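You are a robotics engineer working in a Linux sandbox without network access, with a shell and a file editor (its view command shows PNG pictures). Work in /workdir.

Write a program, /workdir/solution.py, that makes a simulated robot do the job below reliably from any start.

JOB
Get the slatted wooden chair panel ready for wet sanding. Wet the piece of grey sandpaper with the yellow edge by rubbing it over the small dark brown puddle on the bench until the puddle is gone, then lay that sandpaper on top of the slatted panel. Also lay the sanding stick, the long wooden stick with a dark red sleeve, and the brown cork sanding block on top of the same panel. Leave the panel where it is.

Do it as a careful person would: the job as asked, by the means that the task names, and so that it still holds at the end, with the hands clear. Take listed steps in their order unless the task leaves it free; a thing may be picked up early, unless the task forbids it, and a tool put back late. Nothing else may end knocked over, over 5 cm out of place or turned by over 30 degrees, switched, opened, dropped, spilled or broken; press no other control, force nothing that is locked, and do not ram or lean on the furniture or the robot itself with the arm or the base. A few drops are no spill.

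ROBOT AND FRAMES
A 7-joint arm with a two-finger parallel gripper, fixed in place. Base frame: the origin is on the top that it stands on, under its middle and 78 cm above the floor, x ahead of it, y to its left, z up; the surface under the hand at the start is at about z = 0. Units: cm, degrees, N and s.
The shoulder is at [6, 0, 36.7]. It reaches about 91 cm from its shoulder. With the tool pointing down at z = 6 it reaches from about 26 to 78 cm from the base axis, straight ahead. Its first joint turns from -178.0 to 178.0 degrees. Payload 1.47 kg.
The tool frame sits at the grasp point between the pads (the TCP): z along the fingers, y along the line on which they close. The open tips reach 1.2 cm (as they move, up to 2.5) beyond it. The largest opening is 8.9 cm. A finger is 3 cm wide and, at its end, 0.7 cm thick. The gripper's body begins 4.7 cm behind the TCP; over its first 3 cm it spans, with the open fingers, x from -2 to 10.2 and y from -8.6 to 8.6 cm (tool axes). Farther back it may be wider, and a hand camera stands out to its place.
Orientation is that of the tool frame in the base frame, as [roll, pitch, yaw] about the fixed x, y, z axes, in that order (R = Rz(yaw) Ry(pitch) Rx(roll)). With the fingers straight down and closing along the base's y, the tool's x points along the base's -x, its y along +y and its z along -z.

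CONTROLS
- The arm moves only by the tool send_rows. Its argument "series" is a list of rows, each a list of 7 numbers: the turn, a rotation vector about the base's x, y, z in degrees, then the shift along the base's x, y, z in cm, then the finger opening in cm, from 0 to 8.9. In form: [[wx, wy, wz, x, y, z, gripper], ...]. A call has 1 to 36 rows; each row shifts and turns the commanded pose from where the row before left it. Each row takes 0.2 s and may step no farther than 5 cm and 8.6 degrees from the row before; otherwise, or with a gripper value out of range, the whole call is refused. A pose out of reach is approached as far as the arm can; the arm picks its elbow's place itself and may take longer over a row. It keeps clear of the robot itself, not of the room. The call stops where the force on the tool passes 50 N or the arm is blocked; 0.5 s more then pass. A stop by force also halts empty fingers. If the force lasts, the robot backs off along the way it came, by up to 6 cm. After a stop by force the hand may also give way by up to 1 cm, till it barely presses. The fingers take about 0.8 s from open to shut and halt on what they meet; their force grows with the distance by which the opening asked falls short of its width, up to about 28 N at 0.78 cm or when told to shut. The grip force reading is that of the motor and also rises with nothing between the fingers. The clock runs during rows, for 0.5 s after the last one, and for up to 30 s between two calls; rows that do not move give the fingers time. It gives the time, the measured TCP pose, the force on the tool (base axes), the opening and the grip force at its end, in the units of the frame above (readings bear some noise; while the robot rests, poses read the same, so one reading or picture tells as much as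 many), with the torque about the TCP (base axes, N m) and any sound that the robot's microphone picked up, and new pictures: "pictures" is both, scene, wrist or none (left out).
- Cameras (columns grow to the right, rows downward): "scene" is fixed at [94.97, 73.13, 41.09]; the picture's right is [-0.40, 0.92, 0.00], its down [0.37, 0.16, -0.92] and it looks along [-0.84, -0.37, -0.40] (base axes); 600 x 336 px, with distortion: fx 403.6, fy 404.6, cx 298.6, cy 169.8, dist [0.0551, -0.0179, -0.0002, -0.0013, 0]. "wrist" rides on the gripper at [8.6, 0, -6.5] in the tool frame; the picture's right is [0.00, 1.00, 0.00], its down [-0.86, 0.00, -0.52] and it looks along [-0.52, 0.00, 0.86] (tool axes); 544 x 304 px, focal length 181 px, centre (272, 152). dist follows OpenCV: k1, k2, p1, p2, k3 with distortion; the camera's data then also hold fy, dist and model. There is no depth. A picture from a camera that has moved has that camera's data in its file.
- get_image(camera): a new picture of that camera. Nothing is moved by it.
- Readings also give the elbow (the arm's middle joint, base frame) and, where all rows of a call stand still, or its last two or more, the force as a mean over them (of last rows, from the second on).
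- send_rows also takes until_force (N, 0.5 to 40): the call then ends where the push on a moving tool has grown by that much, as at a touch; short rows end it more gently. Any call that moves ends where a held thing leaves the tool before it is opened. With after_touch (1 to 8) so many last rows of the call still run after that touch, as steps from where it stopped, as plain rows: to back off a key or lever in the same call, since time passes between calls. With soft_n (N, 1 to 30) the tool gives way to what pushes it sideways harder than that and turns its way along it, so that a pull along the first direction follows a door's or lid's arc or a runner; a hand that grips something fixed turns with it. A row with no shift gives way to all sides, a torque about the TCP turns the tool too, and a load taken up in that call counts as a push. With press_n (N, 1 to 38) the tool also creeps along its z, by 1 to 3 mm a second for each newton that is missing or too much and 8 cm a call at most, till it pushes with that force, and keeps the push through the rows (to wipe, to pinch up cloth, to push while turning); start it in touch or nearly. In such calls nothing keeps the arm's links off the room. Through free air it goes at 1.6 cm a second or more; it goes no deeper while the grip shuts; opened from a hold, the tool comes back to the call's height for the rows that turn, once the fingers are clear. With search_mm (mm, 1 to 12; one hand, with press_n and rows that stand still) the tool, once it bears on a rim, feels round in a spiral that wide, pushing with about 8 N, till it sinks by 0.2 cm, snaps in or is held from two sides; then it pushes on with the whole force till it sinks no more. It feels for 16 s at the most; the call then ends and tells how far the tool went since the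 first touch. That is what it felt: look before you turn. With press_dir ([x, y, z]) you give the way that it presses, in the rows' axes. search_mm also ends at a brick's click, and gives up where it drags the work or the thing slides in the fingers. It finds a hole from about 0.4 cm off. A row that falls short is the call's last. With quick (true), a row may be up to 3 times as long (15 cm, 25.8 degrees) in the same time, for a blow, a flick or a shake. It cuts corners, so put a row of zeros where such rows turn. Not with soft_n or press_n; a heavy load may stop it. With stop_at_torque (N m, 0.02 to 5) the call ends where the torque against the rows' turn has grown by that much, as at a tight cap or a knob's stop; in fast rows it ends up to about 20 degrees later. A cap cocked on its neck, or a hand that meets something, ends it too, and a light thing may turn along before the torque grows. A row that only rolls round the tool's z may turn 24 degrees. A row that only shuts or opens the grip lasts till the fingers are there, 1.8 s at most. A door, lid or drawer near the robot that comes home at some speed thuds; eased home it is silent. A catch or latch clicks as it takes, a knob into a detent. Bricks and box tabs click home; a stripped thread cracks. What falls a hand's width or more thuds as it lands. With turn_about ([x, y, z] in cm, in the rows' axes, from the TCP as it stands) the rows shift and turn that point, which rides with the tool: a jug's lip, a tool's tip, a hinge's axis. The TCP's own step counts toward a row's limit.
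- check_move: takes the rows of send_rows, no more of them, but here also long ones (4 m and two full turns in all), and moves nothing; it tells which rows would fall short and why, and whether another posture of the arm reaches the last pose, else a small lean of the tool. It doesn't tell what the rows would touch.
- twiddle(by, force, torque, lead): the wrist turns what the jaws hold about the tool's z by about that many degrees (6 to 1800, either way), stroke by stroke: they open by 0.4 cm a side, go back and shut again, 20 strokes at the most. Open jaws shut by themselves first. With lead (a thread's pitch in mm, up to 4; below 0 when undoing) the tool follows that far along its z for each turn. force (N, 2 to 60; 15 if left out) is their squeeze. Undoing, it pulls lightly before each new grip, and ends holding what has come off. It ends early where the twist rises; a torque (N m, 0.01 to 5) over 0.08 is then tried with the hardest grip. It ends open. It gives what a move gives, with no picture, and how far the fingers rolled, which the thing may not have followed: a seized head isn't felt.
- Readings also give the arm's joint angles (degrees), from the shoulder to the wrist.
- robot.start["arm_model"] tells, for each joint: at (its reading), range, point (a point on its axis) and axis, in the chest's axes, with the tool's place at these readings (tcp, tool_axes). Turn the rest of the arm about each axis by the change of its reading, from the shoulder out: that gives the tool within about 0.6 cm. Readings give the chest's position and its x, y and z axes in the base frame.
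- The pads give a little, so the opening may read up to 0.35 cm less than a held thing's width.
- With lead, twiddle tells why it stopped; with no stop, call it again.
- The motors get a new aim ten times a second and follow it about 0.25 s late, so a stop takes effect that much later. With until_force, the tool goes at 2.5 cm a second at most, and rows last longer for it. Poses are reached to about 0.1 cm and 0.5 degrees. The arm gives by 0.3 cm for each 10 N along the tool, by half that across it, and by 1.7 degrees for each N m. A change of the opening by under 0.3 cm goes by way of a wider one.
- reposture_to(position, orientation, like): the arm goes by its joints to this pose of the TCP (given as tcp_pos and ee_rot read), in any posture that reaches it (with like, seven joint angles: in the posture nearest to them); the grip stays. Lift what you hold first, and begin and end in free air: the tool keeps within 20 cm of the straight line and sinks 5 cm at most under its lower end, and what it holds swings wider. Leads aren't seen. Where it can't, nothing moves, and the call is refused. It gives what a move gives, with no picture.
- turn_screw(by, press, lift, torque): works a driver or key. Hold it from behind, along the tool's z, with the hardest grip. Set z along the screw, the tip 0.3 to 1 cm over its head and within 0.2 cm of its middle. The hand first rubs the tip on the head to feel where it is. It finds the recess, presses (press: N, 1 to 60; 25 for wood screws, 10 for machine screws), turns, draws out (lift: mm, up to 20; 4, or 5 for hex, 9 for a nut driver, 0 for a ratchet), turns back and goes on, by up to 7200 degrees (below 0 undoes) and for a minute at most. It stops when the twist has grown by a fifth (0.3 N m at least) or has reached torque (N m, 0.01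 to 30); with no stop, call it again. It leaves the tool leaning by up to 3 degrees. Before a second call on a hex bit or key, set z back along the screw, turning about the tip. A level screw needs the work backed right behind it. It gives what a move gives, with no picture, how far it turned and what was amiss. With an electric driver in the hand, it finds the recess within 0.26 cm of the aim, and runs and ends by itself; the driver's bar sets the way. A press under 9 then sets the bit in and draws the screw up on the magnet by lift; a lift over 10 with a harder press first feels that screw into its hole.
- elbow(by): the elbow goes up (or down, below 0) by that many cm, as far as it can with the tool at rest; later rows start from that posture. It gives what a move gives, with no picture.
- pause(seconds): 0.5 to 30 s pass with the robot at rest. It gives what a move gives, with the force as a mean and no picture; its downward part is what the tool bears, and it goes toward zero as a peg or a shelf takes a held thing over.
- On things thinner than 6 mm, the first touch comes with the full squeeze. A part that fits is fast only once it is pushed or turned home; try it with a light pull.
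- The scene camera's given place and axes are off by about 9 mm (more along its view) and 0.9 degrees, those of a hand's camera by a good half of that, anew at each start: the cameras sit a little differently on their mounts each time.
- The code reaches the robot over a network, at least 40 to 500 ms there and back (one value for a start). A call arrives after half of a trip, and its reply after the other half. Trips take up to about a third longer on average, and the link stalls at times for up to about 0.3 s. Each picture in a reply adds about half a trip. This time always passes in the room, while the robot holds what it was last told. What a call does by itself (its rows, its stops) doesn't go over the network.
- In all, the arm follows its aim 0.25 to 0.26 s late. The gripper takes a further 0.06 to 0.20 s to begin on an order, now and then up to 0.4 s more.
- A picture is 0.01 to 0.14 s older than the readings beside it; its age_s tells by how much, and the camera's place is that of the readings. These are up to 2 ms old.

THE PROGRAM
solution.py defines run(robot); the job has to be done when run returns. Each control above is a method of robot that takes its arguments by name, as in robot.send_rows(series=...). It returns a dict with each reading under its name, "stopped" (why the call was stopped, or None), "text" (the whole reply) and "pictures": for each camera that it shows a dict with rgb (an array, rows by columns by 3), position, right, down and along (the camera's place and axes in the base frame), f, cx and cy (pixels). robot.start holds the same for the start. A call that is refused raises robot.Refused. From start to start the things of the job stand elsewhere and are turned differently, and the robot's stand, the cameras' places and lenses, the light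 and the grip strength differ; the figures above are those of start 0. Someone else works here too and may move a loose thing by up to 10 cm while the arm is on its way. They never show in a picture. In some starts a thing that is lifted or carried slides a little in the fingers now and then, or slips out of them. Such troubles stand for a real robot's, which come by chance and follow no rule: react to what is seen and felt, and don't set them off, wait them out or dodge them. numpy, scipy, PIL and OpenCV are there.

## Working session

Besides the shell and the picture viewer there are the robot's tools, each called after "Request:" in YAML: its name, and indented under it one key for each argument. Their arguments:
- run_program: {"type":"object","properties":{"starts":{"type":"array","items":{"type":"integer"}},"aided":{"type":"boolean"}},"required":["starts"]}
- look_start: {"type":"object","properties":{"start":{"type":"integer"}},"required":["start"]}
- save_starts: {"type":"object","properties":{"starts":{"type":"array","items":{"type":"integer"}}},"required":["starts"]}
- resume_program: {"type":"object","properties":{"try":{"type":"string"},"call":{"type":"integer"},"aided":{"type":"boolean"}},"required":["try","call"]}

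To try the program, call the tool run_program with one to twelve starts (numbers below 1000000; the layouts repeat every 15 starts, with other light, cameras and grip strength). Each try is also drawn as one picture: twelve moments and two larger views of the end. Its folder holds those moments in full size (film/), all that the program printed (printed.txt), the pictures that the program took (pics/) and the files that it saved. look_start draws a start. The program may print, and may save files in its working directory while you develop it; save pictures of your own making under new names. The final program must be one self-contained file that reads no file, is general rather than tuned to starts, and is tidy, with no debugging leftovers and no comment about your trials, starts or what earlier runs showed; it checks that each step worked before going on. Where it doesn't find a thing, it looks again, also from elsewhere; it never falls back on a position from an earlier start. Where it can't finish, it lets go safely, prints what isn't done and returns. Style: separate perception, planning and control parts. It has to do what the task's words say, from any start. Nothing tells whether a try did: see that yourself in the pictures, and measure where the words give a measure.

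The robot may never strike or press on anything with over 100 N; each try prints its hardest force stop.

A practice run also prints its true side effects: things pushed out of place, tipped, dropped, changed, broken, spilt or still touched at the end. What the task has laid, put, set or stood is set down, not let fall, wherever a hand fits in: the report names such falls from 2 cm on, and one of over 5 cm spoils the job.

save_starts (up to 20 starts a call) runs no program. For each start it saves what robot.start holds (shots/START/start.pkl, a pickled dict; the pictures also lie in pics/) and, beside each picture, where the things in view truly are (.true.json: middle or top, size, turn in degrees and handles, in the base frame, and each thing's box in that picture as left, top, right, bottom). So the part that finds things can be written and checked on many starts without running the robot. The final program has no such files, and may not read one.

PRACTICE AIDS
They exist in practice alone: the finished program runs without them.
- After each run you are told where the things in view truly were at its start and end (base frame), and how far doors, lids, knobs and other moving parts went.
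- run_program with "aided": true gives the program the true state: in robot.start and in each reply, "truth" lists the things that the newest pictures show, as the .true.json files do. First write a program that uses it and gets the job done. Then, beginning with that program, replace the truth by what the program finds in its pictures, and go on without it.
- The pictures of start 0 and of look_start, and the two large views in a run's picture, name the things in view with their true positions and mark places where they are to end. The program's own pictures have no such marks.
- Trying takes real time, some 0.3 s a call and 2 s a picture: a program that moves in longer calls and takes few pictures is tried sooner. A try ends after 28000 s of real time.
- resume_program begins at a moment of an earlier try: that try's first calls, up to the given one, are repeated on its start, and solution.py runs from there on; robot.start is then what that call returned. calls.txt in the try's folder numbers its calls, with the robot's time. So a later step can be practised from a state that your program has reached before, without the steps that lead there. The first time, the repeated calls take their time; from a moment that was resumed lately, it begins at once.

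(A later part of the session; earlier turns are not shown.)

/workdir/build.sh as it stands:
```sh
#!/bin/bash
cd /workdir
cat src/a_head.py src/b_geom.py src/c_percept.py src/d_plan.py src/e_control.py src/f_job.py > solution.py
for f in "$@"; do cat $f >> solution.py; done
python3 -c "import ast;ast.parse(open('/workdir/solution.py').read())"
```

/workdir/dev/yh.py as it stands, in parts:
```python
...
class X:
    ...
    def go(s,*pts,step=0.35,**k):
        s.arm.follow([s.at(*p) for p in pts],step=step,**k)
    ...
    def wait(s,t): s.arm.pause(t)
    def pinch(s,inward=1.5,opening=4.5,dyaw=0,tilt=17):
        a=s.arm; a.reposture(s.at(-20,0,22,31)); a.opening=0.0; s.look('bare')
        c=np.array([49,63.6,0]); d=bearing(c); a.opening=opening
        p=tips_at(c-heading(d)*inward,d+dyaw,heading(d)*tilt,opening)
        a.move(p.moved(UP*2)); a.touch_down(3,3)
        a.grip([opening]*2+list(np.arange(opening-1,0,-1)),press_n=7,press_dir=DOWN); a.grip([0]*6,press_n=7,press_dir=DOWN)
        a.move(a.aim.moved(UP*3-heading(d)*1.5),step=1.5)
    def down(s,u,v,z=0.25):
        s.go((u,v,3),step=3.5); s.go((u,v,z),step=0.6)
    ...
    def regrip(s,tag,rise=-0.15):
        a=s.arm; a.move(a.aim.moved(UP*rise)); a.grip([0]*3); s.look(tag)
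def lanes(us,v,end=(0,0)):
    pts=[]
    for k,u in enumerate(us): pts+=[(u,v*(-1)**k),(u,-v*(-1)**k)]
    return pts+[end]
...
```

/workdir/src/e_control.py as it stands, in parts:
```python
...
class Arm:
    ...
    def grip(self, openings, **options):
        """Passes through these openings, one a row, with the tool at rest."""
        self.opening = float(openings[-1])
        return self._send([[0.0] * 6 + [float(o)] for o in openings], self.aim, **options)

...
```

```bash
cd /workdir; cat src/d_plan.py src/e_control.py
```

```text
# ---------------------------------------------------------------------------------------------------- planning

ARM_SPAN, WRIST_TO_TCP, WRIST_OFFSET = 64.9, 24.7, 7.6
FINGER_ROOM = 0.9


@dataclass(frozen=True)
class Item:
    """A thing to be gripped at hold along its own axis, and laid within leeway of spot on the panel.

    A spot is (u, v), with u away from the robot and v toward the side where the work begins.
    """
    name: str
    shape: Shape
    spot: tuple
    leeway: float
    hold: float = 0.0


SANDPAPER = Item("sandpaper", DRY_SHEET, (6.35, -8.5), 4.0)
SANDING_STICK = Item("sanding stick", STICK, (0.0, 2.0), 2.2, 2.0)
SANDING_BLOCK = Item("sanding block", BLOCK, (-6.35, 10.0), 2.5)
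ITEMS = (SANDPAPER, SANDING_STICK, SANDING_BLOCK)


def in_reach(pose, margin=1.0):
    z = pose.axes[:, 2]
    flange = pose.pos - WRIST_TO_TCP * z - SHOULDER
    along = flange @ z
    return np.hypot(along, np.linalg.norm(flange - along * z) - WRIST_OFFSET) < ARM_SPAN - margin


def survey_pose(direction, distance=42.0, tilt=CAMERA_PITCH):
    return Pose(polar(direction, distance, 38.0), direction, heading(direction) * tilt)


FIRST_SURVEY = [survey_pose(d) for d in range(-50, 91, 35)]
WIDE_SURVEY = [survey_pose(d, 52.0) for d in range(100, -81, -36)] + [survey_pose(d, 45.0, 5.0) for d in range(-80, 101, 45)]


def view_pose(point, height=30.0, aside=0.0):
    """A pose that shows point from above, a little over the middle of the picture and so clear of the fingers."""
    direction = bearing(point) + np.degrees(aside / radius(point))
    tilt = float(np.clip((radius(point) - 34) * 1.5, 0, CAMERA_PITCH))
    distance = min(radius(point) + height * np.tan(np.radians(CAMERA_PITCH - tilt - 8)), 76.0)
    pose = Pose(polar(direction, distance, height), direction, heading(direction) * tilt)
    return pose.moved(-pose.axes @ CAMERA_IN_TOOL)


def clearance(points, obstacles):
    return min((other.distance(points).min() for other in obstacles), default=np.inf)


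def free_side(site, yaw, obstacles):
    """The level direction across yaw in which there is most room round site."""
    return max((heading(yaw + 90), heading(yaw - 90)),
               key=lambda side: sum(clearance(site + side * d, obstacles) for d in (4, 10)))


def plan_pinch(sheet, opening, misses):
    """Fingertips on the sheet just short of its middle, leaning outward as far as the reach demands."""
    direction = bearing(sheet.pos)
    for inward in (1.5, 2.5, 3.5):
        point = sheet.pos - heading(direction) * (inward - 0.7 * (misses % 2))
        for tilt in range(17, 41):
            pose = tips_at(point, direction, heading(direction) * tilt, opening)
            if in_reach(pose):
                return pose
    return None


def plan_grasp(item, seen, obstacles, misses):
    """A grasp across the thing, near its hold and upright if possible, and the room that its fingers have there."""
    yaw = bearing(seen.pos) + wrap(seen.yaw - bearing(seen.pos), 180)
    ahead, across = heading(yaw), heading(yaw + 90)
    fingers = np.array([ahead * x + across * y * (seen.shape.width / 2 + FINGER_ROOM + 0.7) for x in (-1.5, 1.5) for y in (-1, 1)])
    wanted = (0.0, 1.0, -1.0)[misses % 3]
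    rated = []
    for along, aside, tilt in product(range(-3, 4), (0.0, -0.4, 0.4), (0, 10, 20, 30)):
        middle = seen.point(item.hold + along, aside)
        pose = tips_at(middle + UP * 0.4, yaw, ahead * tilt, seen.shape.width)
        if in_reach(pose) and in_reach(pose.moved(UP * 8)):
            room = clearance(middle + fingers, obstacles)
            rated.append((abs(along - wanted) * 0.2 + abs(aside) + tilt * 0.04 - min(room, 0.9) * 2, pose, room))
    return min(rated, key=lambda option: option[0])[1:] if rated else (None, 0.0)


def plan_spot(item, panel, source):
    """The item as it is to lie on the panel.  What is laid first lies farthest from source."""
    panel = replace(panel, yaw=bearing(panel.pos) + wrap(panel.yaw - bearing(panel.pos), 180))
    u, v = item.spot
    return Sighting(item.shape, at_height(panel.point(u, v * np.sign(panel.local(source)[1])), PANEL_TOP), panel.yaw, 1.0)


def turned_to(grasp, pivot, target, turn):
    """The pose that carries pivot, which rides with the tool at grasp, to target and turns it about the vertical."""
    spin = Rotation.from_euler("z", turn, degrees=True).as_matrix()
    return Pose(target + spin @ (grasp.pos - pivot), grasp.yaw + turn, spin @ grasp.lean)


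def plan_set_down(grasp, seen, spot):
    """The pose that lays the grasped thing at spot, by the smaller turn that the wrist allows."""
    turn = wrap(spot.yaw - seen.yaw, 180)
    options = [turned_to(grasp, seen.pos, spot.pos, t) for t in (turn, turn - 180 * np.sign(turn))]
    return min(options, key=lambda pose: abs(pose.twist) > 120)


def highest_under(seen, target, turn, obstacles):
    """The height of the tallest thing that is passed over on the straight way from seen to target."""
    way = np.vstack([replace(seen, pos=seen.pos + t * (target - seen.pos), yaw=seen.yaw + t * turn).outline()
                     for t in np.linspace(0, 1, 30)])
    return max([PANEL_TOP] + [other.top for other in obstacles if other.distance(way).min() < 1.0])


def lies_on(panel, seen):
    """Whether the thing lies wholly within the slatted part of the panel."""
    return bool(panel.covers(seen.outline(), 25.0, PANEL.width / 2).all())


def rub_strokes(start, size):
    """To and fro across the spot under start, in three lanes."""
    ahead, left = heading(start.yaw), heading(start.yaw + 90)
    corners = [(0, 1), (0, -1), (-0.6, -1), (-0.6, 1), (0.6, 1), (0.6, -1), (0, 0)]
    return [start.moved((ahead * a + left * b) * size) for a, b in corners]


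def run_up(site, side, wanted, obstacles):
    """The start of a stroke over site toward side: up to wanted before it, as far as the sheet has room."""
    starts = [site - side * d for d in np.arange(wanted, 0, -1.0)]
    return next((start for start in starts if clearance(start, obstacles) > 5.0), site)


# ----------------------------------------------------------------------------------------------------- control

ROW_SHIFT, ROW_TURN, ROWS_PER_CALL = 4.8, 8.2, 36
SAFE_HEIGHT = 11.0


def blend(a, b, t, around):
    """The pose at share t of the way, on a line or round the first joint; the last joint never passes its stop."""
    pos = a.pos + t * (b.pos - a.pos)
    if around:
        pos = polar(bearing(a.pos) + t * (bearing(b.pos) - bearing(a.pos)),
                    radius(a.pos) + t * (radius(b.pos) - radius(a.pos)), pos[2])
    return Pose(pos, bearing(pos) + a.twist + t * (b.twist - a.twist), a.lean + t * (b.lean - a.lean))


def steps_between(a, b, step, around=False):
    """Turns and shifts, one pair a row, that lead from pose a to pose b."""
    count = max(1, int(np.ceil(np.linalg.norm(b.pos - a.pos) / step)))
    while True:
        poses = [blend(a, b, k / count, around) for k in range(count + 1)]
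        turns = [Rotation.from_matrix(q.axes @ p.axes.T).as_rotvec(degrees=True) for p, q in zip(poses, poses[1:])]
        shifts = np.diff([p.pos for p in poses], axis=0)
        if (np.linalg.norm(turns, axis=1).max() <= ROW_TURN * min(1.0, 0.3 + step / ROW_SHIFT)
                and np.linalg.norm(shifts, axis=1).max() <= ROW_SHIFT):
            return np.hstack([turns, shifts]).tolist()
        count += 1


class Arm:
    """Keeps the commanded pose and turns goals into rows.  Moves return False if something stopped them."""

    def __init__(self, robot):
        self.robot = robot
        self.reply = robot.start
        self.aim = Pose.from_reading(self.reply)
        self.opening = WIDE_OPEN

    @property
    def width(self):
        return self.reply["width"]

    @property
    def gripping(self):
        return self.reply["grip_force"] > 3

    @property
    def tips(self):
        return self.aim.pos + tip_offset(self.aim, self.width)

    def _send(self, rows, goal, **options):
        for first in range(0, len(rows), ROWS_PER_CALL):
            self.reply = self.robot.send_rows(series=rows[first:first + ROWS_PER_CALL], **options)
            if self.reply["stopped"]:
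                break
        reached, stopped = Pose.from_reading(self.reply), bool(self.reply["stopped"])
        astray = stopped or "press_n" in options or np.linalg.norm(reached.pos - goal.pos) > 0.5
        self.aim = reached if astray else goal
        return not stopped

    def follow(self, goals, step=4.0, around=False, settle=0, **options):
        steps = [s for a, b in zip([self.aim] + goals, goals) for s in steps_between(a, b, step, around)]
        return self._send([s + [self.opening] for s in steps + [[0.0] * 6] * settle], goals[-1], **options)

    def move(self, goal, **options):
        return self.follow([goal], **options)

    def travel(self, goal, opening=WIDE_OPEN):
        """Takes the empty hand to goal, rising first if it is low."""
        if self.aim.pos[2] < SAFE_HEIGHT:
            self.move(self.aim.level(SAFE_HEIGHT + 2))
        self.opening = opening
        self.move(goal, around=True, settle=1)

    def grip(self, openings, **options):
        """Passes through these openings, one a row, with the tool at rest."""
        self.opening = float(openings[-1])
        return self._send([[0.0] * 6 + [float(o)] for o in openings], self.aim, **options)

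    def squeeze(self, **options):
        """Shuts the fingers and waits until they have come to rest."""
        for _ in range(4):
            before = self.width
            self.grip([0.0] * 3, **options)
            if self.gripping and abs(self.width - before) < 0.1:
                break

    def touch_down(self, depth, force, step=0.3):
        """Sinks by up to depth; tells whether the tool met something."""
        return not self.move(self.aim.moved(-UP * depth), step=step, until_force=force)

    def pause(self, seconds):
        self.reply = self.robot.pause(seconds=seconds)

    def reposture(self, goal):
        """Goes to a pose with the arm in its upright plane and the last joint near the middle of its range."""
        try:
            self.reply = self.robot.reposture_to(
                position=goal.pos.tolist(), orientation=Rotation.from_matrix(goal.axes).as_euler("xyz", True).tolist(),
                like=[bearing(goal.pos), -30, 0, 145, 0, 25, 0])
            self.aim = Pose.from_reading(self.reply)
        except self.robot.Refused:
            self.travel(goal)
```

```bash
cd /workdir; cat src/f_job.py
```

```text
# --------------------------------------------------------------------------------------------------------- job

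DOWN = [0, 0, -1]
LOOSE_OPENING = 1.0
SHEET_HANG, CARRY_LIFT = 3.8, 1.7
FEW_DROPS, MOST_LIQUID_LEFT = 0.07, 0.15
ATTEMPTS = 14


class Unfinished(Exception):
    """A step cannot be done."""


class Missed(Exception):
    """The thing did not come into the fingers."""


class Slipped(Exception):
    """The thing has left the fingers."""


class Bench:
    """Takes the hand camera round and keeps track of where things are."""

    def __init__(self, arm):
        self.arm = arm
        self.camera = HandCamera()
        self.panel = self.puddle = self.bare_view = None
        self.survey_views = []
        self.seen, self.surveyed = {}, {}
        self.sheet_creased = self.sheet_wet = False

    def last_view(self, with_sheet=False):
        return View(self.arm.reply["pictures"]["wrist"], self.camera, self.arm.width, with_sheet)

    def look(self, pose=None):
        """A picture with the hand at rest, from pose or from where it is."""
        if pose:
            self.arm.travel(pose)
        self.arm.grip([self.arm.opening], pictures="wrist")
        return self.last_view()

    def obstacles(self, item, above=-1.0):
        """All known things but this item whose tops are above that height."""
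        things = [self.panel] + [seen for other, seen in self.seen.items() if other is not item]
        return [seen for seen in things if seen.top > above]

    def search(self, item, views, centre=SHOULDER, reach=92):
        """Notes where the views show the item, if they do."""
        for shape in (item.shape, CREASED_SHEET) if item is SANDPAPER and self.sheet_creased else (item.shape,):
            seen = find_loose(views, shape, centre, reach, self.panel)
            if seen:
                self.seen[item] = seen
                return seen
        return None

    def survey(self):
        start_view = self.last_view()
        self.arm.reposture(survey_pose(float(np.clip(bearing(self.arm.aim.pos), -50, 90))))
        for poses in (FIRST_SURVEY, WIDE_SURVEY):
            self.survey_views += [(pose, self.look(pose)) for pose in poses]
            views = [view for _, view in self.survey_views]
            self.camera.bench_tint = bench_tint(views)
            self.panel = find(views, PANEL, at_height(SHOULDER, 0), 75)
            if self.panel:
                break
        else:
            raise Unfinished("the panel was not found")
        self.camera.mount = fit_mount(views + [start_view], self.panel)
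        self.panel = find(views, PANEL, self.panel.pos, 3) or self.panel
        for item in ITEMS:
            self.search(item, views)
        self.surveyed = dict(self.seen)

    def refit_panel(self):
        self.panel = find([self.look(view_pose(self.panel.pos, 42))], PANEL, self.panel.pos, 11) or self.panel

    def locate(self, item):
        """Where the item is now, seen from straight above; if it is not where it was, it is sought from elsewhere."""
        if item is SANDPAPER and self.sheet_wet:
            return self.locate_wet_sheet()
        for lost in (item not in self.seen, True):
            if lost and not self.search(item, [self.look(pose) for pose in WIDE_SURVEY]):
                continue
            for height, aside in ((28, 0), (30, 0), (36, -8), (32, 8)):
                guess = self.seen[item].pos
                seen = self.search(item, [self.look(view_pose(guess, height + guess[2], aside))], guess, 20)
                if seen and gap(seen.pos, guess) < 5:
                    return seen
        raise Unfinished(f"the {item.name} was not found")

    def moved_since_survey(self, view):
        """The stick and the block, if the view shows them elsewhere than the survey did."""
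        moved = []
        for item, then in self.surveyed.items():
            if item is not SANDPAPER:
                now = self.search(item, [view], self.seen[item].pos, 10) or self.seen[item]
                moved += [now] if then.distance(now.outline()).max() > 1.5 else []
        return moved

    def locate_wet_sheet(self):
        """Wet, the sheet has the colour of the bench, so it is sought as a change since the survey."""
        guess = self.seen[SANDPAPER].pos
        around = grid(guess, 8, 2, guess[2])
        ranked = sorted(self.survey_views, key=lambda pair: -np.mean(pair[1].weight(around) ** 0.25))
        for reach, (pose, earlier) in zip((9, 9, 20, 20, 35), ranked[:2] + ranked):
            view = self.look(pose)
            change = Change(earlier, view, self.panel)
            seen = find_loose([change], WET_SHEET, guess, reach, self.panel, self.moved_since_survey(view))
            if seen:
                self.seen[SANDPAPER] = seen
                return seen
        raise Unfinished("the wet sandpaper was not found")

    def still_there(self, seen):
        """A last look from just over the thing."""
        now = find([self.look()], seen.shape, seen.pos, 4)
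        if now is None:
            return False
        along, across = seen.local(now.pos)
        return abs(along) < 2.0 and abs(across) < 0.8 and abs(wrap(now.yaw - seen.yaw, 180)) < 12

    def find_puddle(self):
        """The puddle shines from some sides, so the view in which it is darkest is kept."""
        guess, reach = self.locate(SANDPAPER).pos, 35
        for height, aside in ((30, 0), (24, 0), (24, -7), (24, 7), (40, 15), (40, -15), (30, 0), (24, 0)):
            view = self.look(view_pose(guess, height, aside))
            seen = find([view], PUDDLE, at_height(guess, 0), reach, lambda points: self.panel.distance(points) > 2)
            if seen and gap(seen.pos, guess) < 4 and (self.puddle is None or seen.score > self.puddle.score):
                self.puddle, self.bare_view = seen, view
                if seen.score > 0.75:
                    break
            if seen:
                guess, reach = seen.pos, 6
        if self.puddle is None:
            raise Unfinished("the puddle was not found")


class Job:
    def __init__(self, robot):
        self.arm = Arm(robot)
        self.bench = Bench(self.arm)
        self.refused = robot.Refused
        self.liquid, self.wiped = 1.0, False
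        self.laid, self.set_downs = dict.fromkeys(ITEMS, False), dict.fromkeys(ITEMS, 0)

    def spot(self, item):
        bench = self.bench
        return plan_spot(item, bench.panel, bench.puddle.pos if bench.puddle else bench.panel.point(0, 1))

    def holds(self, item):
        return self.arm.width > (0.07 if item is SANDPAPER else 0.9)

    def confirm_hold(self, item):
        self.arm.squeeze()
        if not self.holds(item):
            raise Slipped

    def carry(self, item, goals, **options):
        """Follows the goals with the item in hand.  If something stops the arm, the item is put down there."""
        arrived = self.arm.follow(goals, **options)
        if not (arrived and self.arm.gripping and self.holds(item)):
            self.confirm_hold(item)
        if not arrived:
            self.let_go()
            raise Slipped

    def let_go(self):
        """Sets down what the fingers may hold, and takes the hand up."""
        arm = self.arm
        if arm.opening < 1.5:
            if arm.width > 0.07:
                arm.touch_down(max(arm.tips[2], 0) + 0.5, 2.5)
            arm.grip([arm.width + 0.5] + [min(max(arm.width + 1.6, 4.0), WIDE_OPEN)] * 2)
        arm.move(arm.aim.moved(UP * 5), step=1.5)

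    # Sandpaper

    def pinch_sheet(self, sheet, misses):
        """Presses two fingertips on the sheet and draws them together, so that a fold rises between them."""
        arm = self.arm
        opening = 4.5 + 0.5 * min(misses, 2)
        pinch = plan_pinch(sheet, opening, misses)
        if pinch is None:
            raise Unfinished("the sandpaper is out of reach")
        arm.travel(pinch.moved(UP * 7 - heading(pinch.yaw) * 4), opening)
        if sheet.shape is DRY_SHEET and not self.bench.still_there(sheet):
            raise Missed
        arm.move(pinch.moved(UP * 3.5))
        if not arm.touch_down(4.5, 3):
            raise Missed
        press = dict(press_n=7 + 2 * min(misses, 3), press_dir=DOWN)
        arm.grip([opening] * 2 + list(np.arange(opening - 1, 0, -1)), **press)
        arm.squeeze(**press)
        self.bench.sheet_creased = True
        if arm.width > 1.5:
            arm.grip([opening] * 2)
            raise Missed
        arm.move(arm.aim.moved(UP * 3 - heading(pinch.yaw) * 1.5), step=1.5)
        if not self.holds(SANDPAPER):
            raise Missed
        return pinch

    def lower_sheet(self, pinch, point, height):
        """Carries the pinched sheet at that height and sets it down on point, as flat as it lay when it was taken."""
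        arm = self.arm
        yaw = bearing(point)
        down = tips_at(point, yaw, heading(yaw) * np.linalg.norm(pinch.lean), 0)
        level = down.pos[2] - point[2] + height
        self.carry(SANDPAPER, [arm.aim.level(level), down.level(level), down.moved(UP * 1.5)], step=3.0)
        arm.touch_down(2.2 + point[2], 1.5)
        self.confirm_hold(SANDPAPER)

    def draw_sheet(self, start, end):
        """A slow stroke with the fold loose between the fingers, since a squeezed sheet takes up less."""
        arm = self.arm
        low = arm.aim.moved(UP * 0.2)
        start, end = (low.moved(at_height(point - arm.tips, 0)) for point in (start, end))
        arm.grip([LOOSE_OPENING] * 2)
        arm.move(low)
        arm.pause(3)
        arm.move(start, step=0.35)
        arm.move(end, step=0.12)
        arm.move(arm.aim.moved(-UP * 0.15))
        self.confirm_hold(SANDPAPER)

    def wipe_puddle(self, pinch):
        """Rubs the puddle and draws the sheet off it, then goes over what is left for as long as that helps."""
        arm, bench = self.arm, self.bench
        site, obstacles = bench.puddle.pos, bench.obstacles(SANDPAPER)
        side = free_side(site, bearing(site), obstacles)
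        self.lower_sheet(pinch, site, max(arm.tips[2], 3.0))
        bench.sheet_wet = True
        self.carry(SANDPAPER, rub_strokes(arm.aim, 2.5), step=0.8, press_n=2, press_dir=DOWN)
        self.draw_sheet(run_up(site, side, 5, obstacles), site + side * 10)
        for passes_left in range(4, -1, -1):
            lifted = arm.aim.moved(UP * 4)
            beside = lifted.moved(at_height(site - arm.tips, 0) + side * 11 - heading(lifted.yaw) * 2)
            self.carry(SANDPAPER, [lifted, beside], step=2.0, settle=1, pictures="wrist")
            before = self.liquid
            self.liquid, rest = liquid_left(bench.bare_view, bench.last_view(with_sheet=True), site)
            if self.liquid < FEW_DROPS or before - 0.01 < self.liquid < MOST_LIQUID_LEFT or not passes_left:
                break
            start = run_up(rest, side, 8, obstacles)
            self.lower_sheet(pinch, start, 4.0)
            self.draw_sheet(start, rest + side * 10)
        self.wiped = True

    def bring_sheet(self, sheet, spot, misses):
        arm = self.arm
        pinch = self.pinch_sheet(sheet, misses)
        if not self.wiped:
            self.wipe_puddle(pinch)
        floor = highest_under(replace(sheet, pos=arm.tips), spot.pos, 0, self.bench.obstacles(SANDPAPER))
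        self.lower_sheet(pinch, spot.pos, floor + SHEET_HANG)
        self.spread_sheet()

    def spread_sheet(self):
        """Opens the fingers while they press on the sheet, which draws the fold flat again."""
        arm = self.arm
        arm.grip([0.0] * 3 + list(np.arange(0.5, 5.6, 0.5)) + [5.5] * 2, press_n=5, press_dir=DOWN)
        arm.move(arm.aim.moved(UP * 5), step=1.0)

    # Stick and block

    def draw_clear(self, seen, obstacles):
        """Presses on a thing with shut fingers and draws it away from its neighbour, to make room for a finger."""
        arm = self.arm
        away = free_side(seen.pos, seen.yaw, obstacles)
        yaw = bearing(seen.pos) + wrap(angle_of(away) - bearing(seen.pos), 180)
        top = tips_at(at_height(seen.pos - away * 0.3, seen.top), yaw, np.zeros(3), 0)
        arm.travel(top.moved(UP * 6), 0.0)
        arm.move(top.moved(UP * 2))
        if arm.touch_down(3.0, 3):
            arm.move(arm.aim.moved(away * 3.2), step=0.4, press_n=6, press_dir=DOWN)

    def pick(self, item, seen, misses):
        arm, width = self.arm, item.shape.width
        obstacles = self.bench.obstacles(item, above=seen.pos[2] + 1.0)
        grasp, room = plan_grasp(item, seen, obstacles, misses)
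        if grasp is None:
            raise Unfinished(f"the {item.name} is out of reach")
        if room < 0.4 and misses % 2:
            self.draw_clear(seen, obstacles)
            raise Missed
        arm.travel(grasp.moved(UP * 9), width + 2 * FINGER_ROOM)
        if not self.bench.still_there(seen):
            raise Missed
        arm.move(grasp.moved(UP * 4.5))
        if arm.touch_down(4.5, 4, step=0.5):
            if arm.aim.pos[2] > grasp.pos[2] + 1.0:
                raise Missed
            arm.move(arm.aim.moved(UP * 0.4))
        arm.squeeze()
        if not self.holds(item) or arm.width > width + 0.7:
            arm.grip([min(max(arm.width, width) + 2 * FINGER_ROOM, WIDE_OPEN)] * 2)
            raise Missed
        return arm.aim

    def bring_tool(self, item, seen, spot, misses):
        arm = self.arm
        grasp = self.pick(item, seen, misses)
        down = plan_set_down(grasp, seen, spot)
        floor = highest_under(seen, spot.pos, down.yaw - grasp.yaw, self.bench.obstacles(item))
        level = down.pos[2] - PANEL_TOP + floor + CARRY_LIFT
        self.carry(item, [grasp.level(level)], step=1.5)
        self.carry(item, [down.level(level)], step=2.5)
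        arm.touch_down(arm.tips[2], 5)
        if not self.holds(item):
            raise Slipped
        arm.grip([arm.width + 0.5] + [item.shape.width + 1.6] * 2)
        arm.move(arm.aim.moved(UP * 5), step=1.5)

    # The whole job

    def is_settled(self, item, seen, spot, misses):
        """At its own spot an item is out of the others' way; after two tries for that, anywhere on the panel will do."""
        if item is SANDPAPER and not self.wiped:
            return False
        at_spot = spot.distance(seen.outline()).max() < item.leeway
        return self.laid[item] and (at_spot or max(self.set_downs[item], misses) >= 2)

    def bring(self, item):
        """Looks for the item and takes it to its spot, until a look shows it there.  Tells whether it was handled."""
        bench = self.bench
        if item is SANDPAPER and bench.puddle is None:
            bench.find_puddle()
        misses = 0
        for attempt in range(ATTEMPTS):
            self.laid[item] = False
            seen, spot = bench.locate(item), self.spot(item)
            self.laid[item] = lies_on(bench.panel, seen)
            if self.is_settled(item, seen, spot, misses):
                return attempt > 0
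            try:
                if item is SANDPAPER:
                    self.bring_sheet(seen, spot, misses)
                else:
                    self.bring_tool(item, seen, spot, misses)
                bench.seen[item] = spot
                self.set_downs[item] += 1
            except Missed:
                misses += 1
            except Slipped:
                bench.seen[item], misses = replace(seen, pos=at_height(self.arm.tips, 0)), 0
        raise Unfinished(f"the {item.name} could not be brought to its spot")

    def attempt(self, step, *arguments):
        """Runs a step; if it cannot be finished, says why and lets go."""
        try:
            return step(*arguments)
        except (Unfinished, self.refused) as trouble:
            print("Trouble:", trouble)
            self.let_go()
            return None

    def do(self):
        """Goes through the items until a round finds nothing left to handle."""
        self.bench.survey()
        for _ in range(3):
            if not any([self.attempt(self.bring, item) for item in ITEMS]):
                break
            self.bench.refit_panel()

    def not_done(self):
        steps = ["wipe up the puddle"] if self.liquid > MOST_LIQUID_LEFT else []
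        return steps + [f"lay the {item.name} on the panel" for item in ITEMS if not self.laid[item]]


def run(robot):
    job = Job(robot)
    job.attempt(job.do)
    print("Not done: " + "; ".join(job.not_done()) if job.not_done() else "Done.")
```

```bash
cd /workdir; cat dev/yh.py; cat dev/z4.py; cat dev/zf.py; cat dev/hook.py; cat dev/res2.py; cat dev/tab.py
```

```text
import pickle, os, re
SITE=np.array([51.9,52.0,0.]); YAW=bearing(SITE); U=heading(YAW); V=heading(YAW+90); DOWN=[0,0,-1]
class X:
    def __init__(s,robot,tilt=17):
        s.robot=robot; s.arm=Arm(robot); s.shots=[]; s.tilt=tilt; s.z0=0.0
    def at(s,u,v,z,tilt=None,dyaw=0):
        return tips_at(SITE+U*u+V*v+UP*(z+s.z0),YAW+dyaw,U*(s.tilt if tilt is None else tilt),0)
    def go(s,*pts,step=0.35,**k):
        s.arm.follow([s.at(*p) for p in pts],step=step,**k)
    def shot(s,tag):
        s.arm.grip([s.arm.opening],pictures='wrist'); r=s.arm.reply
        s.shots.append((tag,r['pictures']['wrist'],r['width']))
        pickle.dump(s.shots,open('shots.pkl','wb'))
    def look(s,tag):
        a=s.arm; a.move(a.aim.moved(UP*4),step=1.5); z0=s.z0; s.z0=0; a.move(s.at(-20,0,22,31),settle=2); s.z0=z0; s.shot(tag)
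    def wait(s,t): s.arm.pause(t)
    def pinch(s,inward=1.5,opening=4.5,dyaw=0,tilt=17):
        a=s.arm; a.reposture(s.at(-20,0,22,31)); a.opening=0.0; s.look('bare')
        c=np.array([49,63.6,0]); d=bearing(c); a.opening=opening
        p=tips_at(c-heading(d)*inward,d+dyaw,heading(d)*tilt,opening)
        a.move(p.moved(UP*2)); a.touch_down(3,3)
        a.grip([opening]*2+list(np.arange(opening-1,0,-1)),press_n=7,press_dir=DOWN); a.grip([0]*6,press_n=7,press_dir=DOWN)
        a.move(a.aim.moved(UP*3-heading(d)*1.5),step=1.5)
    def down(s,u,v,z=0.25):
        s.go((u,v,3),step=3.5); s.go((u,v,z),step=0.6)
    def rub(s,pts,F,step=0.8):
        s.down(*pts[0],0.05); a=s.arm
        a.follow([a.aim.moved(U*(u-pts[0][0])+V*(v-pts[0][1])) for u,v in pts[1:]],step=step,press_n=F,press_dir=DOWN)
    def loose(s,pts,step=0.35,z=0.35,opening=1.0,wait=0):
        s.arm.grip([opening]*2); s.go((*pts[0],z))
        if wait: s.wait(wait)
        s.go(*[(u,v,z) for u,v in pts[1:]],step=step)
    def regrip(s,tag,rise=-0.15):
        a=s.arm; a.move(a.aim.moved(UP*rise)); a.grip([0]*3); s.look(tag)
def lanes(us,v,end=(0,0)):
    pts=[]
    for k,u in enumerate(us): pts+=[(u,v*(-1)**k),(u,-v*(-1)**k)]
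    return pts+[end]
def lanes_u(vs,u0,u1,end=(0,0)):
    pts=[]
    for k,v in enumerate(vs): pts+=[(u0,v),(u1,v)][::(-1)**k]
    return pts+[end]
def spiral(r0,r1,turns,c=(0,0)):
    ts=np.linspace(0,1,8*turns+1); return [(c[0]+(r0+(r1-r0)*t)*np.cos(2*np.pi*turns*t),c[1]+(r0+(r1-r0)*t)*np.sin(2*np.pi*turns*t)) for t in ts]
def run(robot):
    key=int(round(robot.start['pictures']['scene']['f']*1000))
    m=re.findall(r'start(\d+)',os.getcwd()); k=(int(m[0])//15) if m else key
    x=X(robot); f=VARIANTS[k%len(VARIANTS)]; open('variant.txt','w').write(f.__name__+' '+os.getcwd()); f(x)

import json
G=[1,1,-1,1,1,1,-1,-1,-1,1,-1]
PB=[G[-k:]+G[:-k] for k in range(11)]+[[-1]*11]
PB=PB+[[-a for a in r] for r in PB]
LEV=dict(rub=('tight','loose'),u=(0,-1.2),soak=(3,15),step=(0.12,0.06),z=(0.3,0.5),op=(1.0,1.6),v0=(5,7.5))
def make(row):
    P={k:L[s>0] for (k,L),s in zip(LEV.items(),row)}
    def f(x):
        json.dump(P,open('par.json','w')); u=P['u']; x.pinch(); a=x.arm
        pts=[(u,0)]+lanes([u,u-1.5,u+1.5],2.5,(u,0))
        if P['rub']=='tight': x.rub(pts,2); a.grip([P['op']]*2)
        else: x.down(u,0,0.15); a.grip([P['op']]*2); x.go(*[(p,q,0.2) for p,q in pts],step=0.8)
        x.go((u,0,P['z'])); x.wait(P['soak']); x.go((u,P['v0'],P['z'])); x.go((u,-10,P['z']),step=P['step']); x.regrip('r',0.15-P['z'])
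    return f
VARIANTS=[make(r) for r in PB]
import subprocess,sys,glob,json,re,os,numpy as np,cv2
rows=[];ims=[]
for b in sys.argv[1:]:
    out=subprocess.run('N=8 python3 dev/yb.py '+b,shell=True,capture_output=True,text=True,cwd='/workdir').stdout.strip().split('\n')
    ims.append(cv2.imread('/workdir/tmp/a.png'))
    ds=sorted(glob.glob('/workdir/runs/%s_*'%b),key=lambda d:int(re.findall(r'start(\d+)',d)[0]))
    for d,l in zip(ds,out):
        P=json.load(open(d+'/par.json')); m=re.search(r'A(\d+) (\d+)/(\d+)/(\d+)',l); y=[int(v) for v in m.groups()]
        rows.append((P,y)); print(d.split('start')[-1],*P.values(),'|',*y)
cv2.imwrite('/workdir/tmp/a.png',np.vstack(ims))
for k in rows[0][0]:
    lv=sorted({r[0][k] for r in rows})
    if len(lv)>1: print(k,'  '.join('%s: %s'%(v,np.mean([r[1] for r in rows if r[0][k]==v],0).round(1)) for v in lv))


import pickle, traceback
_run = run
_SKIP = ('call', '_send', 'follow', 'run', 'do', '<module>', 'attempt', 'noted_send', 'g', '_run_code', '_run_module_as_main', 'move')
class _Spy:
    def __init__(s, robot):
        s._r = robot; s.start = robot.start; s.Refused = robot.Refused; s.n = 0; s.log = open('log.txt', 'w'); s.shots = []
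    def note(s, *a):
        s.log.write('   # ' + ' '.join(map(str, a)) + '\n'); s.log.flush()
    def __getattr__(s, name):
        f = getattr(s._r, name)
        def call(**k):
            r = f(**k); s.n += 1
            who = [fr.name for fr in traceback.extract_stack() if fr.name not in _SKIP][-4:]
            T = ' '.join('%s%s%s' % (t['name'][-5:], t['centre'], ('y%d t%d' % (t['yaw'], t['tilt'])) if 'yaw' in t else '') for t in r.get('truth', []) if t['name'] in ('grey sandpaper', 'sanding stick', 'sanding block')) if r.get('pictures') else ''
            s.log.write('%d t%s %s p%s F%s w%s g%s %s %s %s\n' % (s.n, r.get('time_s'), '/'.join(who), r.get('tcp_pos'), r.get('contact_force'), r.get('width'), r.get('grip_force'), str(r.get('stopped') or '')[8:70], r.get('sound', ''), T)); s.log.flush()
            if r.get('pictures'): s.shots.append((s.n, who, r['pictures'], r.get('width'), r.get('truth'), r.get('tcp_pos')))
            return r
        return call
def _fmt(r):
    if isinstance(r, Sighting): return 'L%.0f %s y%.0f s%.2f' % (r.shape.length, r.pos.round(1), r.yaw, r.score)
    if isinstance(r, tuple): return ' '.join(_fmt(x) for x in r)
    if isinstance(r, Pose): return 'pose%s y%.0f l%.0f' % (r.pos.round(1), r.yaw, np.linalg.norm(r.lean))
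    return str(np.round(r, 3)) if isinstance(r, (float, np.ndarray)) else str(r)
def run(robot):
    spy = _Spy(robot); init = Job.__init__; jobs = []; G = globals(); events = []
    def spy_init(self, r): init(self, r); jobs.append(self)
    Job.__init__ = spy_init
    def traced(f, name):
        def g(*a, **k):
            try: r = f(*a, **k)
            except Exception as e:
                spy.note(name, 'raised', repr(e)); events.append('%s:%s@%d' % (name, type(e).__name__, spy.n)); raise
            if r is not None or name in ('find_loose',): spy.note(name, _fmt(r))
            if name == 'liquid_left': events.append('left%.3f' % r[0])
            return r
        return g
    old = {n: G[n] for n in ('find_loose', 'liquid_left', 'plan_grasp', 'plan_pinch', 'highest_under')}
    for n in old: G[n] = traced(old[n], n)
    meth = [(c, n, getattr(c, n)) for c, n in ((Job, 'bring_sheet'), (Job, 'bring_tool'), (Bench, 'still_there'))]
    for c, n, f in meth: setattr(c, n, traced(f, n))
    send = Arm._send
    def noted_send(self, rows, goal, **o):
        r = send(self, rows, goal, **o); e = np.array(self.reply['tcp_pos']) - goal.pos
        if r and 'press_n' not in o and np.linalg.norm(e) > 0.3: spy.note('off', e.round(2))
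        return r
    Arm._send = noted_send; meth.append((Arm, '_send', send))
    try:
        _run(spy)
        b = jobs[0].bench
        if b.puddle: b.look(view_pose(b.puddle.pos, 24)); b.look(view_pose(b.panel.pos, 42))
    finally:
        Job.__init__ = init; j = jobs[0].bench; G.update(old)
        for c, n, f in meth: setattr(c, n, f)
        print(' '.join(events))
        pickle.dump(dict(shots=spy.shots, start=robot.start['pictures'], mount=j.camera.mount, tint=j.camera.bench_tint,
                         panel=j.panel and (j.panel.pos, j.panel.yaw), puddle=j.puddle and j.puddle.pos, bare=j.bare_view and j.bare_view.picture), open('dump.pkl', 'wb'))
exec(open('/workdir/dev/ld.py').read())
import glob
ims=[]
for d in sorted(sum([glob.glob('/workdir/runs/'+a) for a in sys.argv[1:]],[])):
    d=d.split('/')[-1]; D,cam,V,T,W,panel=load(d)
    site=D['puddle']; pts=grid(site,11,0.08,0); v=V[sorted(V)[-2]]
    im=v.sample(v.picture['rgb'],pts)[::-1,:,::-1].clip(0,255).astype(np.uint8).copy()
    cv2.putText(im,d+' %.3f'%liquid_left(View(D['bare'],cam,8.9),v,site)[0],(4,14),0,0.45,(0,0,255),1); ims.append(im)
while len(ims)%4: ims.append(ims[0]*0)
cv2.imwrite('/workdir/tmp/a.png',np.vstack([np.hstack(ims[i:i+4]) for i in range(0,len(ims),4)]))
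exec(open('/workdir/dev/ld.py').read())
import glob,re
R=[]
for d in sorted(sum([glob.glob('/workdir/runs/'+a) for a in sys.argv[1:]],[])):
    L=open(d+'/log.txt').read().split('\n'); n=d.split('/')[-1]
    if any('bring_sheet raised Sl' in l for l in L[:52]): continue
    k=[i for i,l in enumerate(L) if 'liquid_left' in l]
    if not k: continue
    L=L[:k[0]+1]; left=float(L[-1].split()[2])
    def P(l): return np.array(eval(re.search(r' p(\[.*?\])',l).group(1))),float(re.search(r' w([-\d.]+)',l).group(1)),float(re.search(r' g([-\d.]+)',l).group(1))
    rub=[l for l in L if re.search('wipe_puddle/carry',l)][0]; cr=[P(l) for l in L if re.search('draw_sheet p',l)]
    if len(cr)<4: continue
    p,w,g=P(rub); end=P([l for l in L if 'wipe_puddle/carry' in l][-1])
    D=pickle.load(open(d+'/dump.pkl','rb'))
    s=[s for s in D['shots'] if 'wipe_puddle' in s[1]][0]; t=[t for t in s[4] if t['name']=='grey sandpaper'][0]
    lean=[l for l in L if 'plan_pinch' in l][-1].split()[-1]
    c=np.array(t['own_corners'])-s[5]; yaw=bearing(D['puddle']); c=np.c_[c@heading(yaw),c@heading(yaw+90),c[:,2]]
    R.append((left,'%.3f %-12s %s w%.2f g%4.1f z%.2f dz %s wl%.2f end w%.2f g%4.1f open%.2f %s'%(left,n,lean,w,g,p[2],np.round([q[0][2]-p[2] for q in cr[1:-1]],2),cr[2][1],end[1],end[2],t['lies_open'],' '.join('(%.0f,%.0f,%.1f)'%tuple(x) for x in c))))
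for r in sorted(R): print(r[1])
```

```bash
cd /workdir; cat > dev/z5.py <<'EOF'

import json
G=[1,1,-1,1,1,1,-1,-1,-1,1,-1]
PB=[G[-k:]+G[:-k] for k in range(11)]+[[-1]*11]
PB=PB+[[-a for a in r] for r in PB]
LEV=dict(size=(1.8,2.5),rz=(0.1,0.35),soak=(0,3),step=(0.12,0.2),z=(0.5,0.7),rstep=(0.5,0.8),v0=(3,5))
def make(row):
    P={k:L[s>0] for (k,L),s in zip(LEV.items(),row)}
    def f(x):
        json.dump(P,open('par.json','w')); u=0; x.pinch(); a=x.arm; S=P['size']
        pts=[(u,0)]+lanes([u,u-0.6*S,u+0.6*S],S,(u,0))
        x.down(u,0,0.15); a.grip([1.0]*2); x.go(*[(p,q,P['rz']) for p,q in pts],step=P['rstep'])
        x.go((u,0,P['z']))
        if P['soak']: x.wait(P['soak'])
        x.go((u,P['v0'],P['z'])); x.go((u,-10,P['z']),step=P['step']); x.regrip('r',0.15-P['z'])
    return f
VARIANTS=[make(r) for r in PB]
EOF
./build.sh dev/yh.py dev/z5.py; python3 -c "print([15*k for k in range(72,96)])"
```

```text
[1080, 1095, 1110, 1125, 1140, 1155, 1170, 1185, 1200, 1215, 1230, 1245, 1260, 1275, 1290, 1305, 1320, 1335, 1350, 1365, 1380, 1395, 1410, 1425]
```

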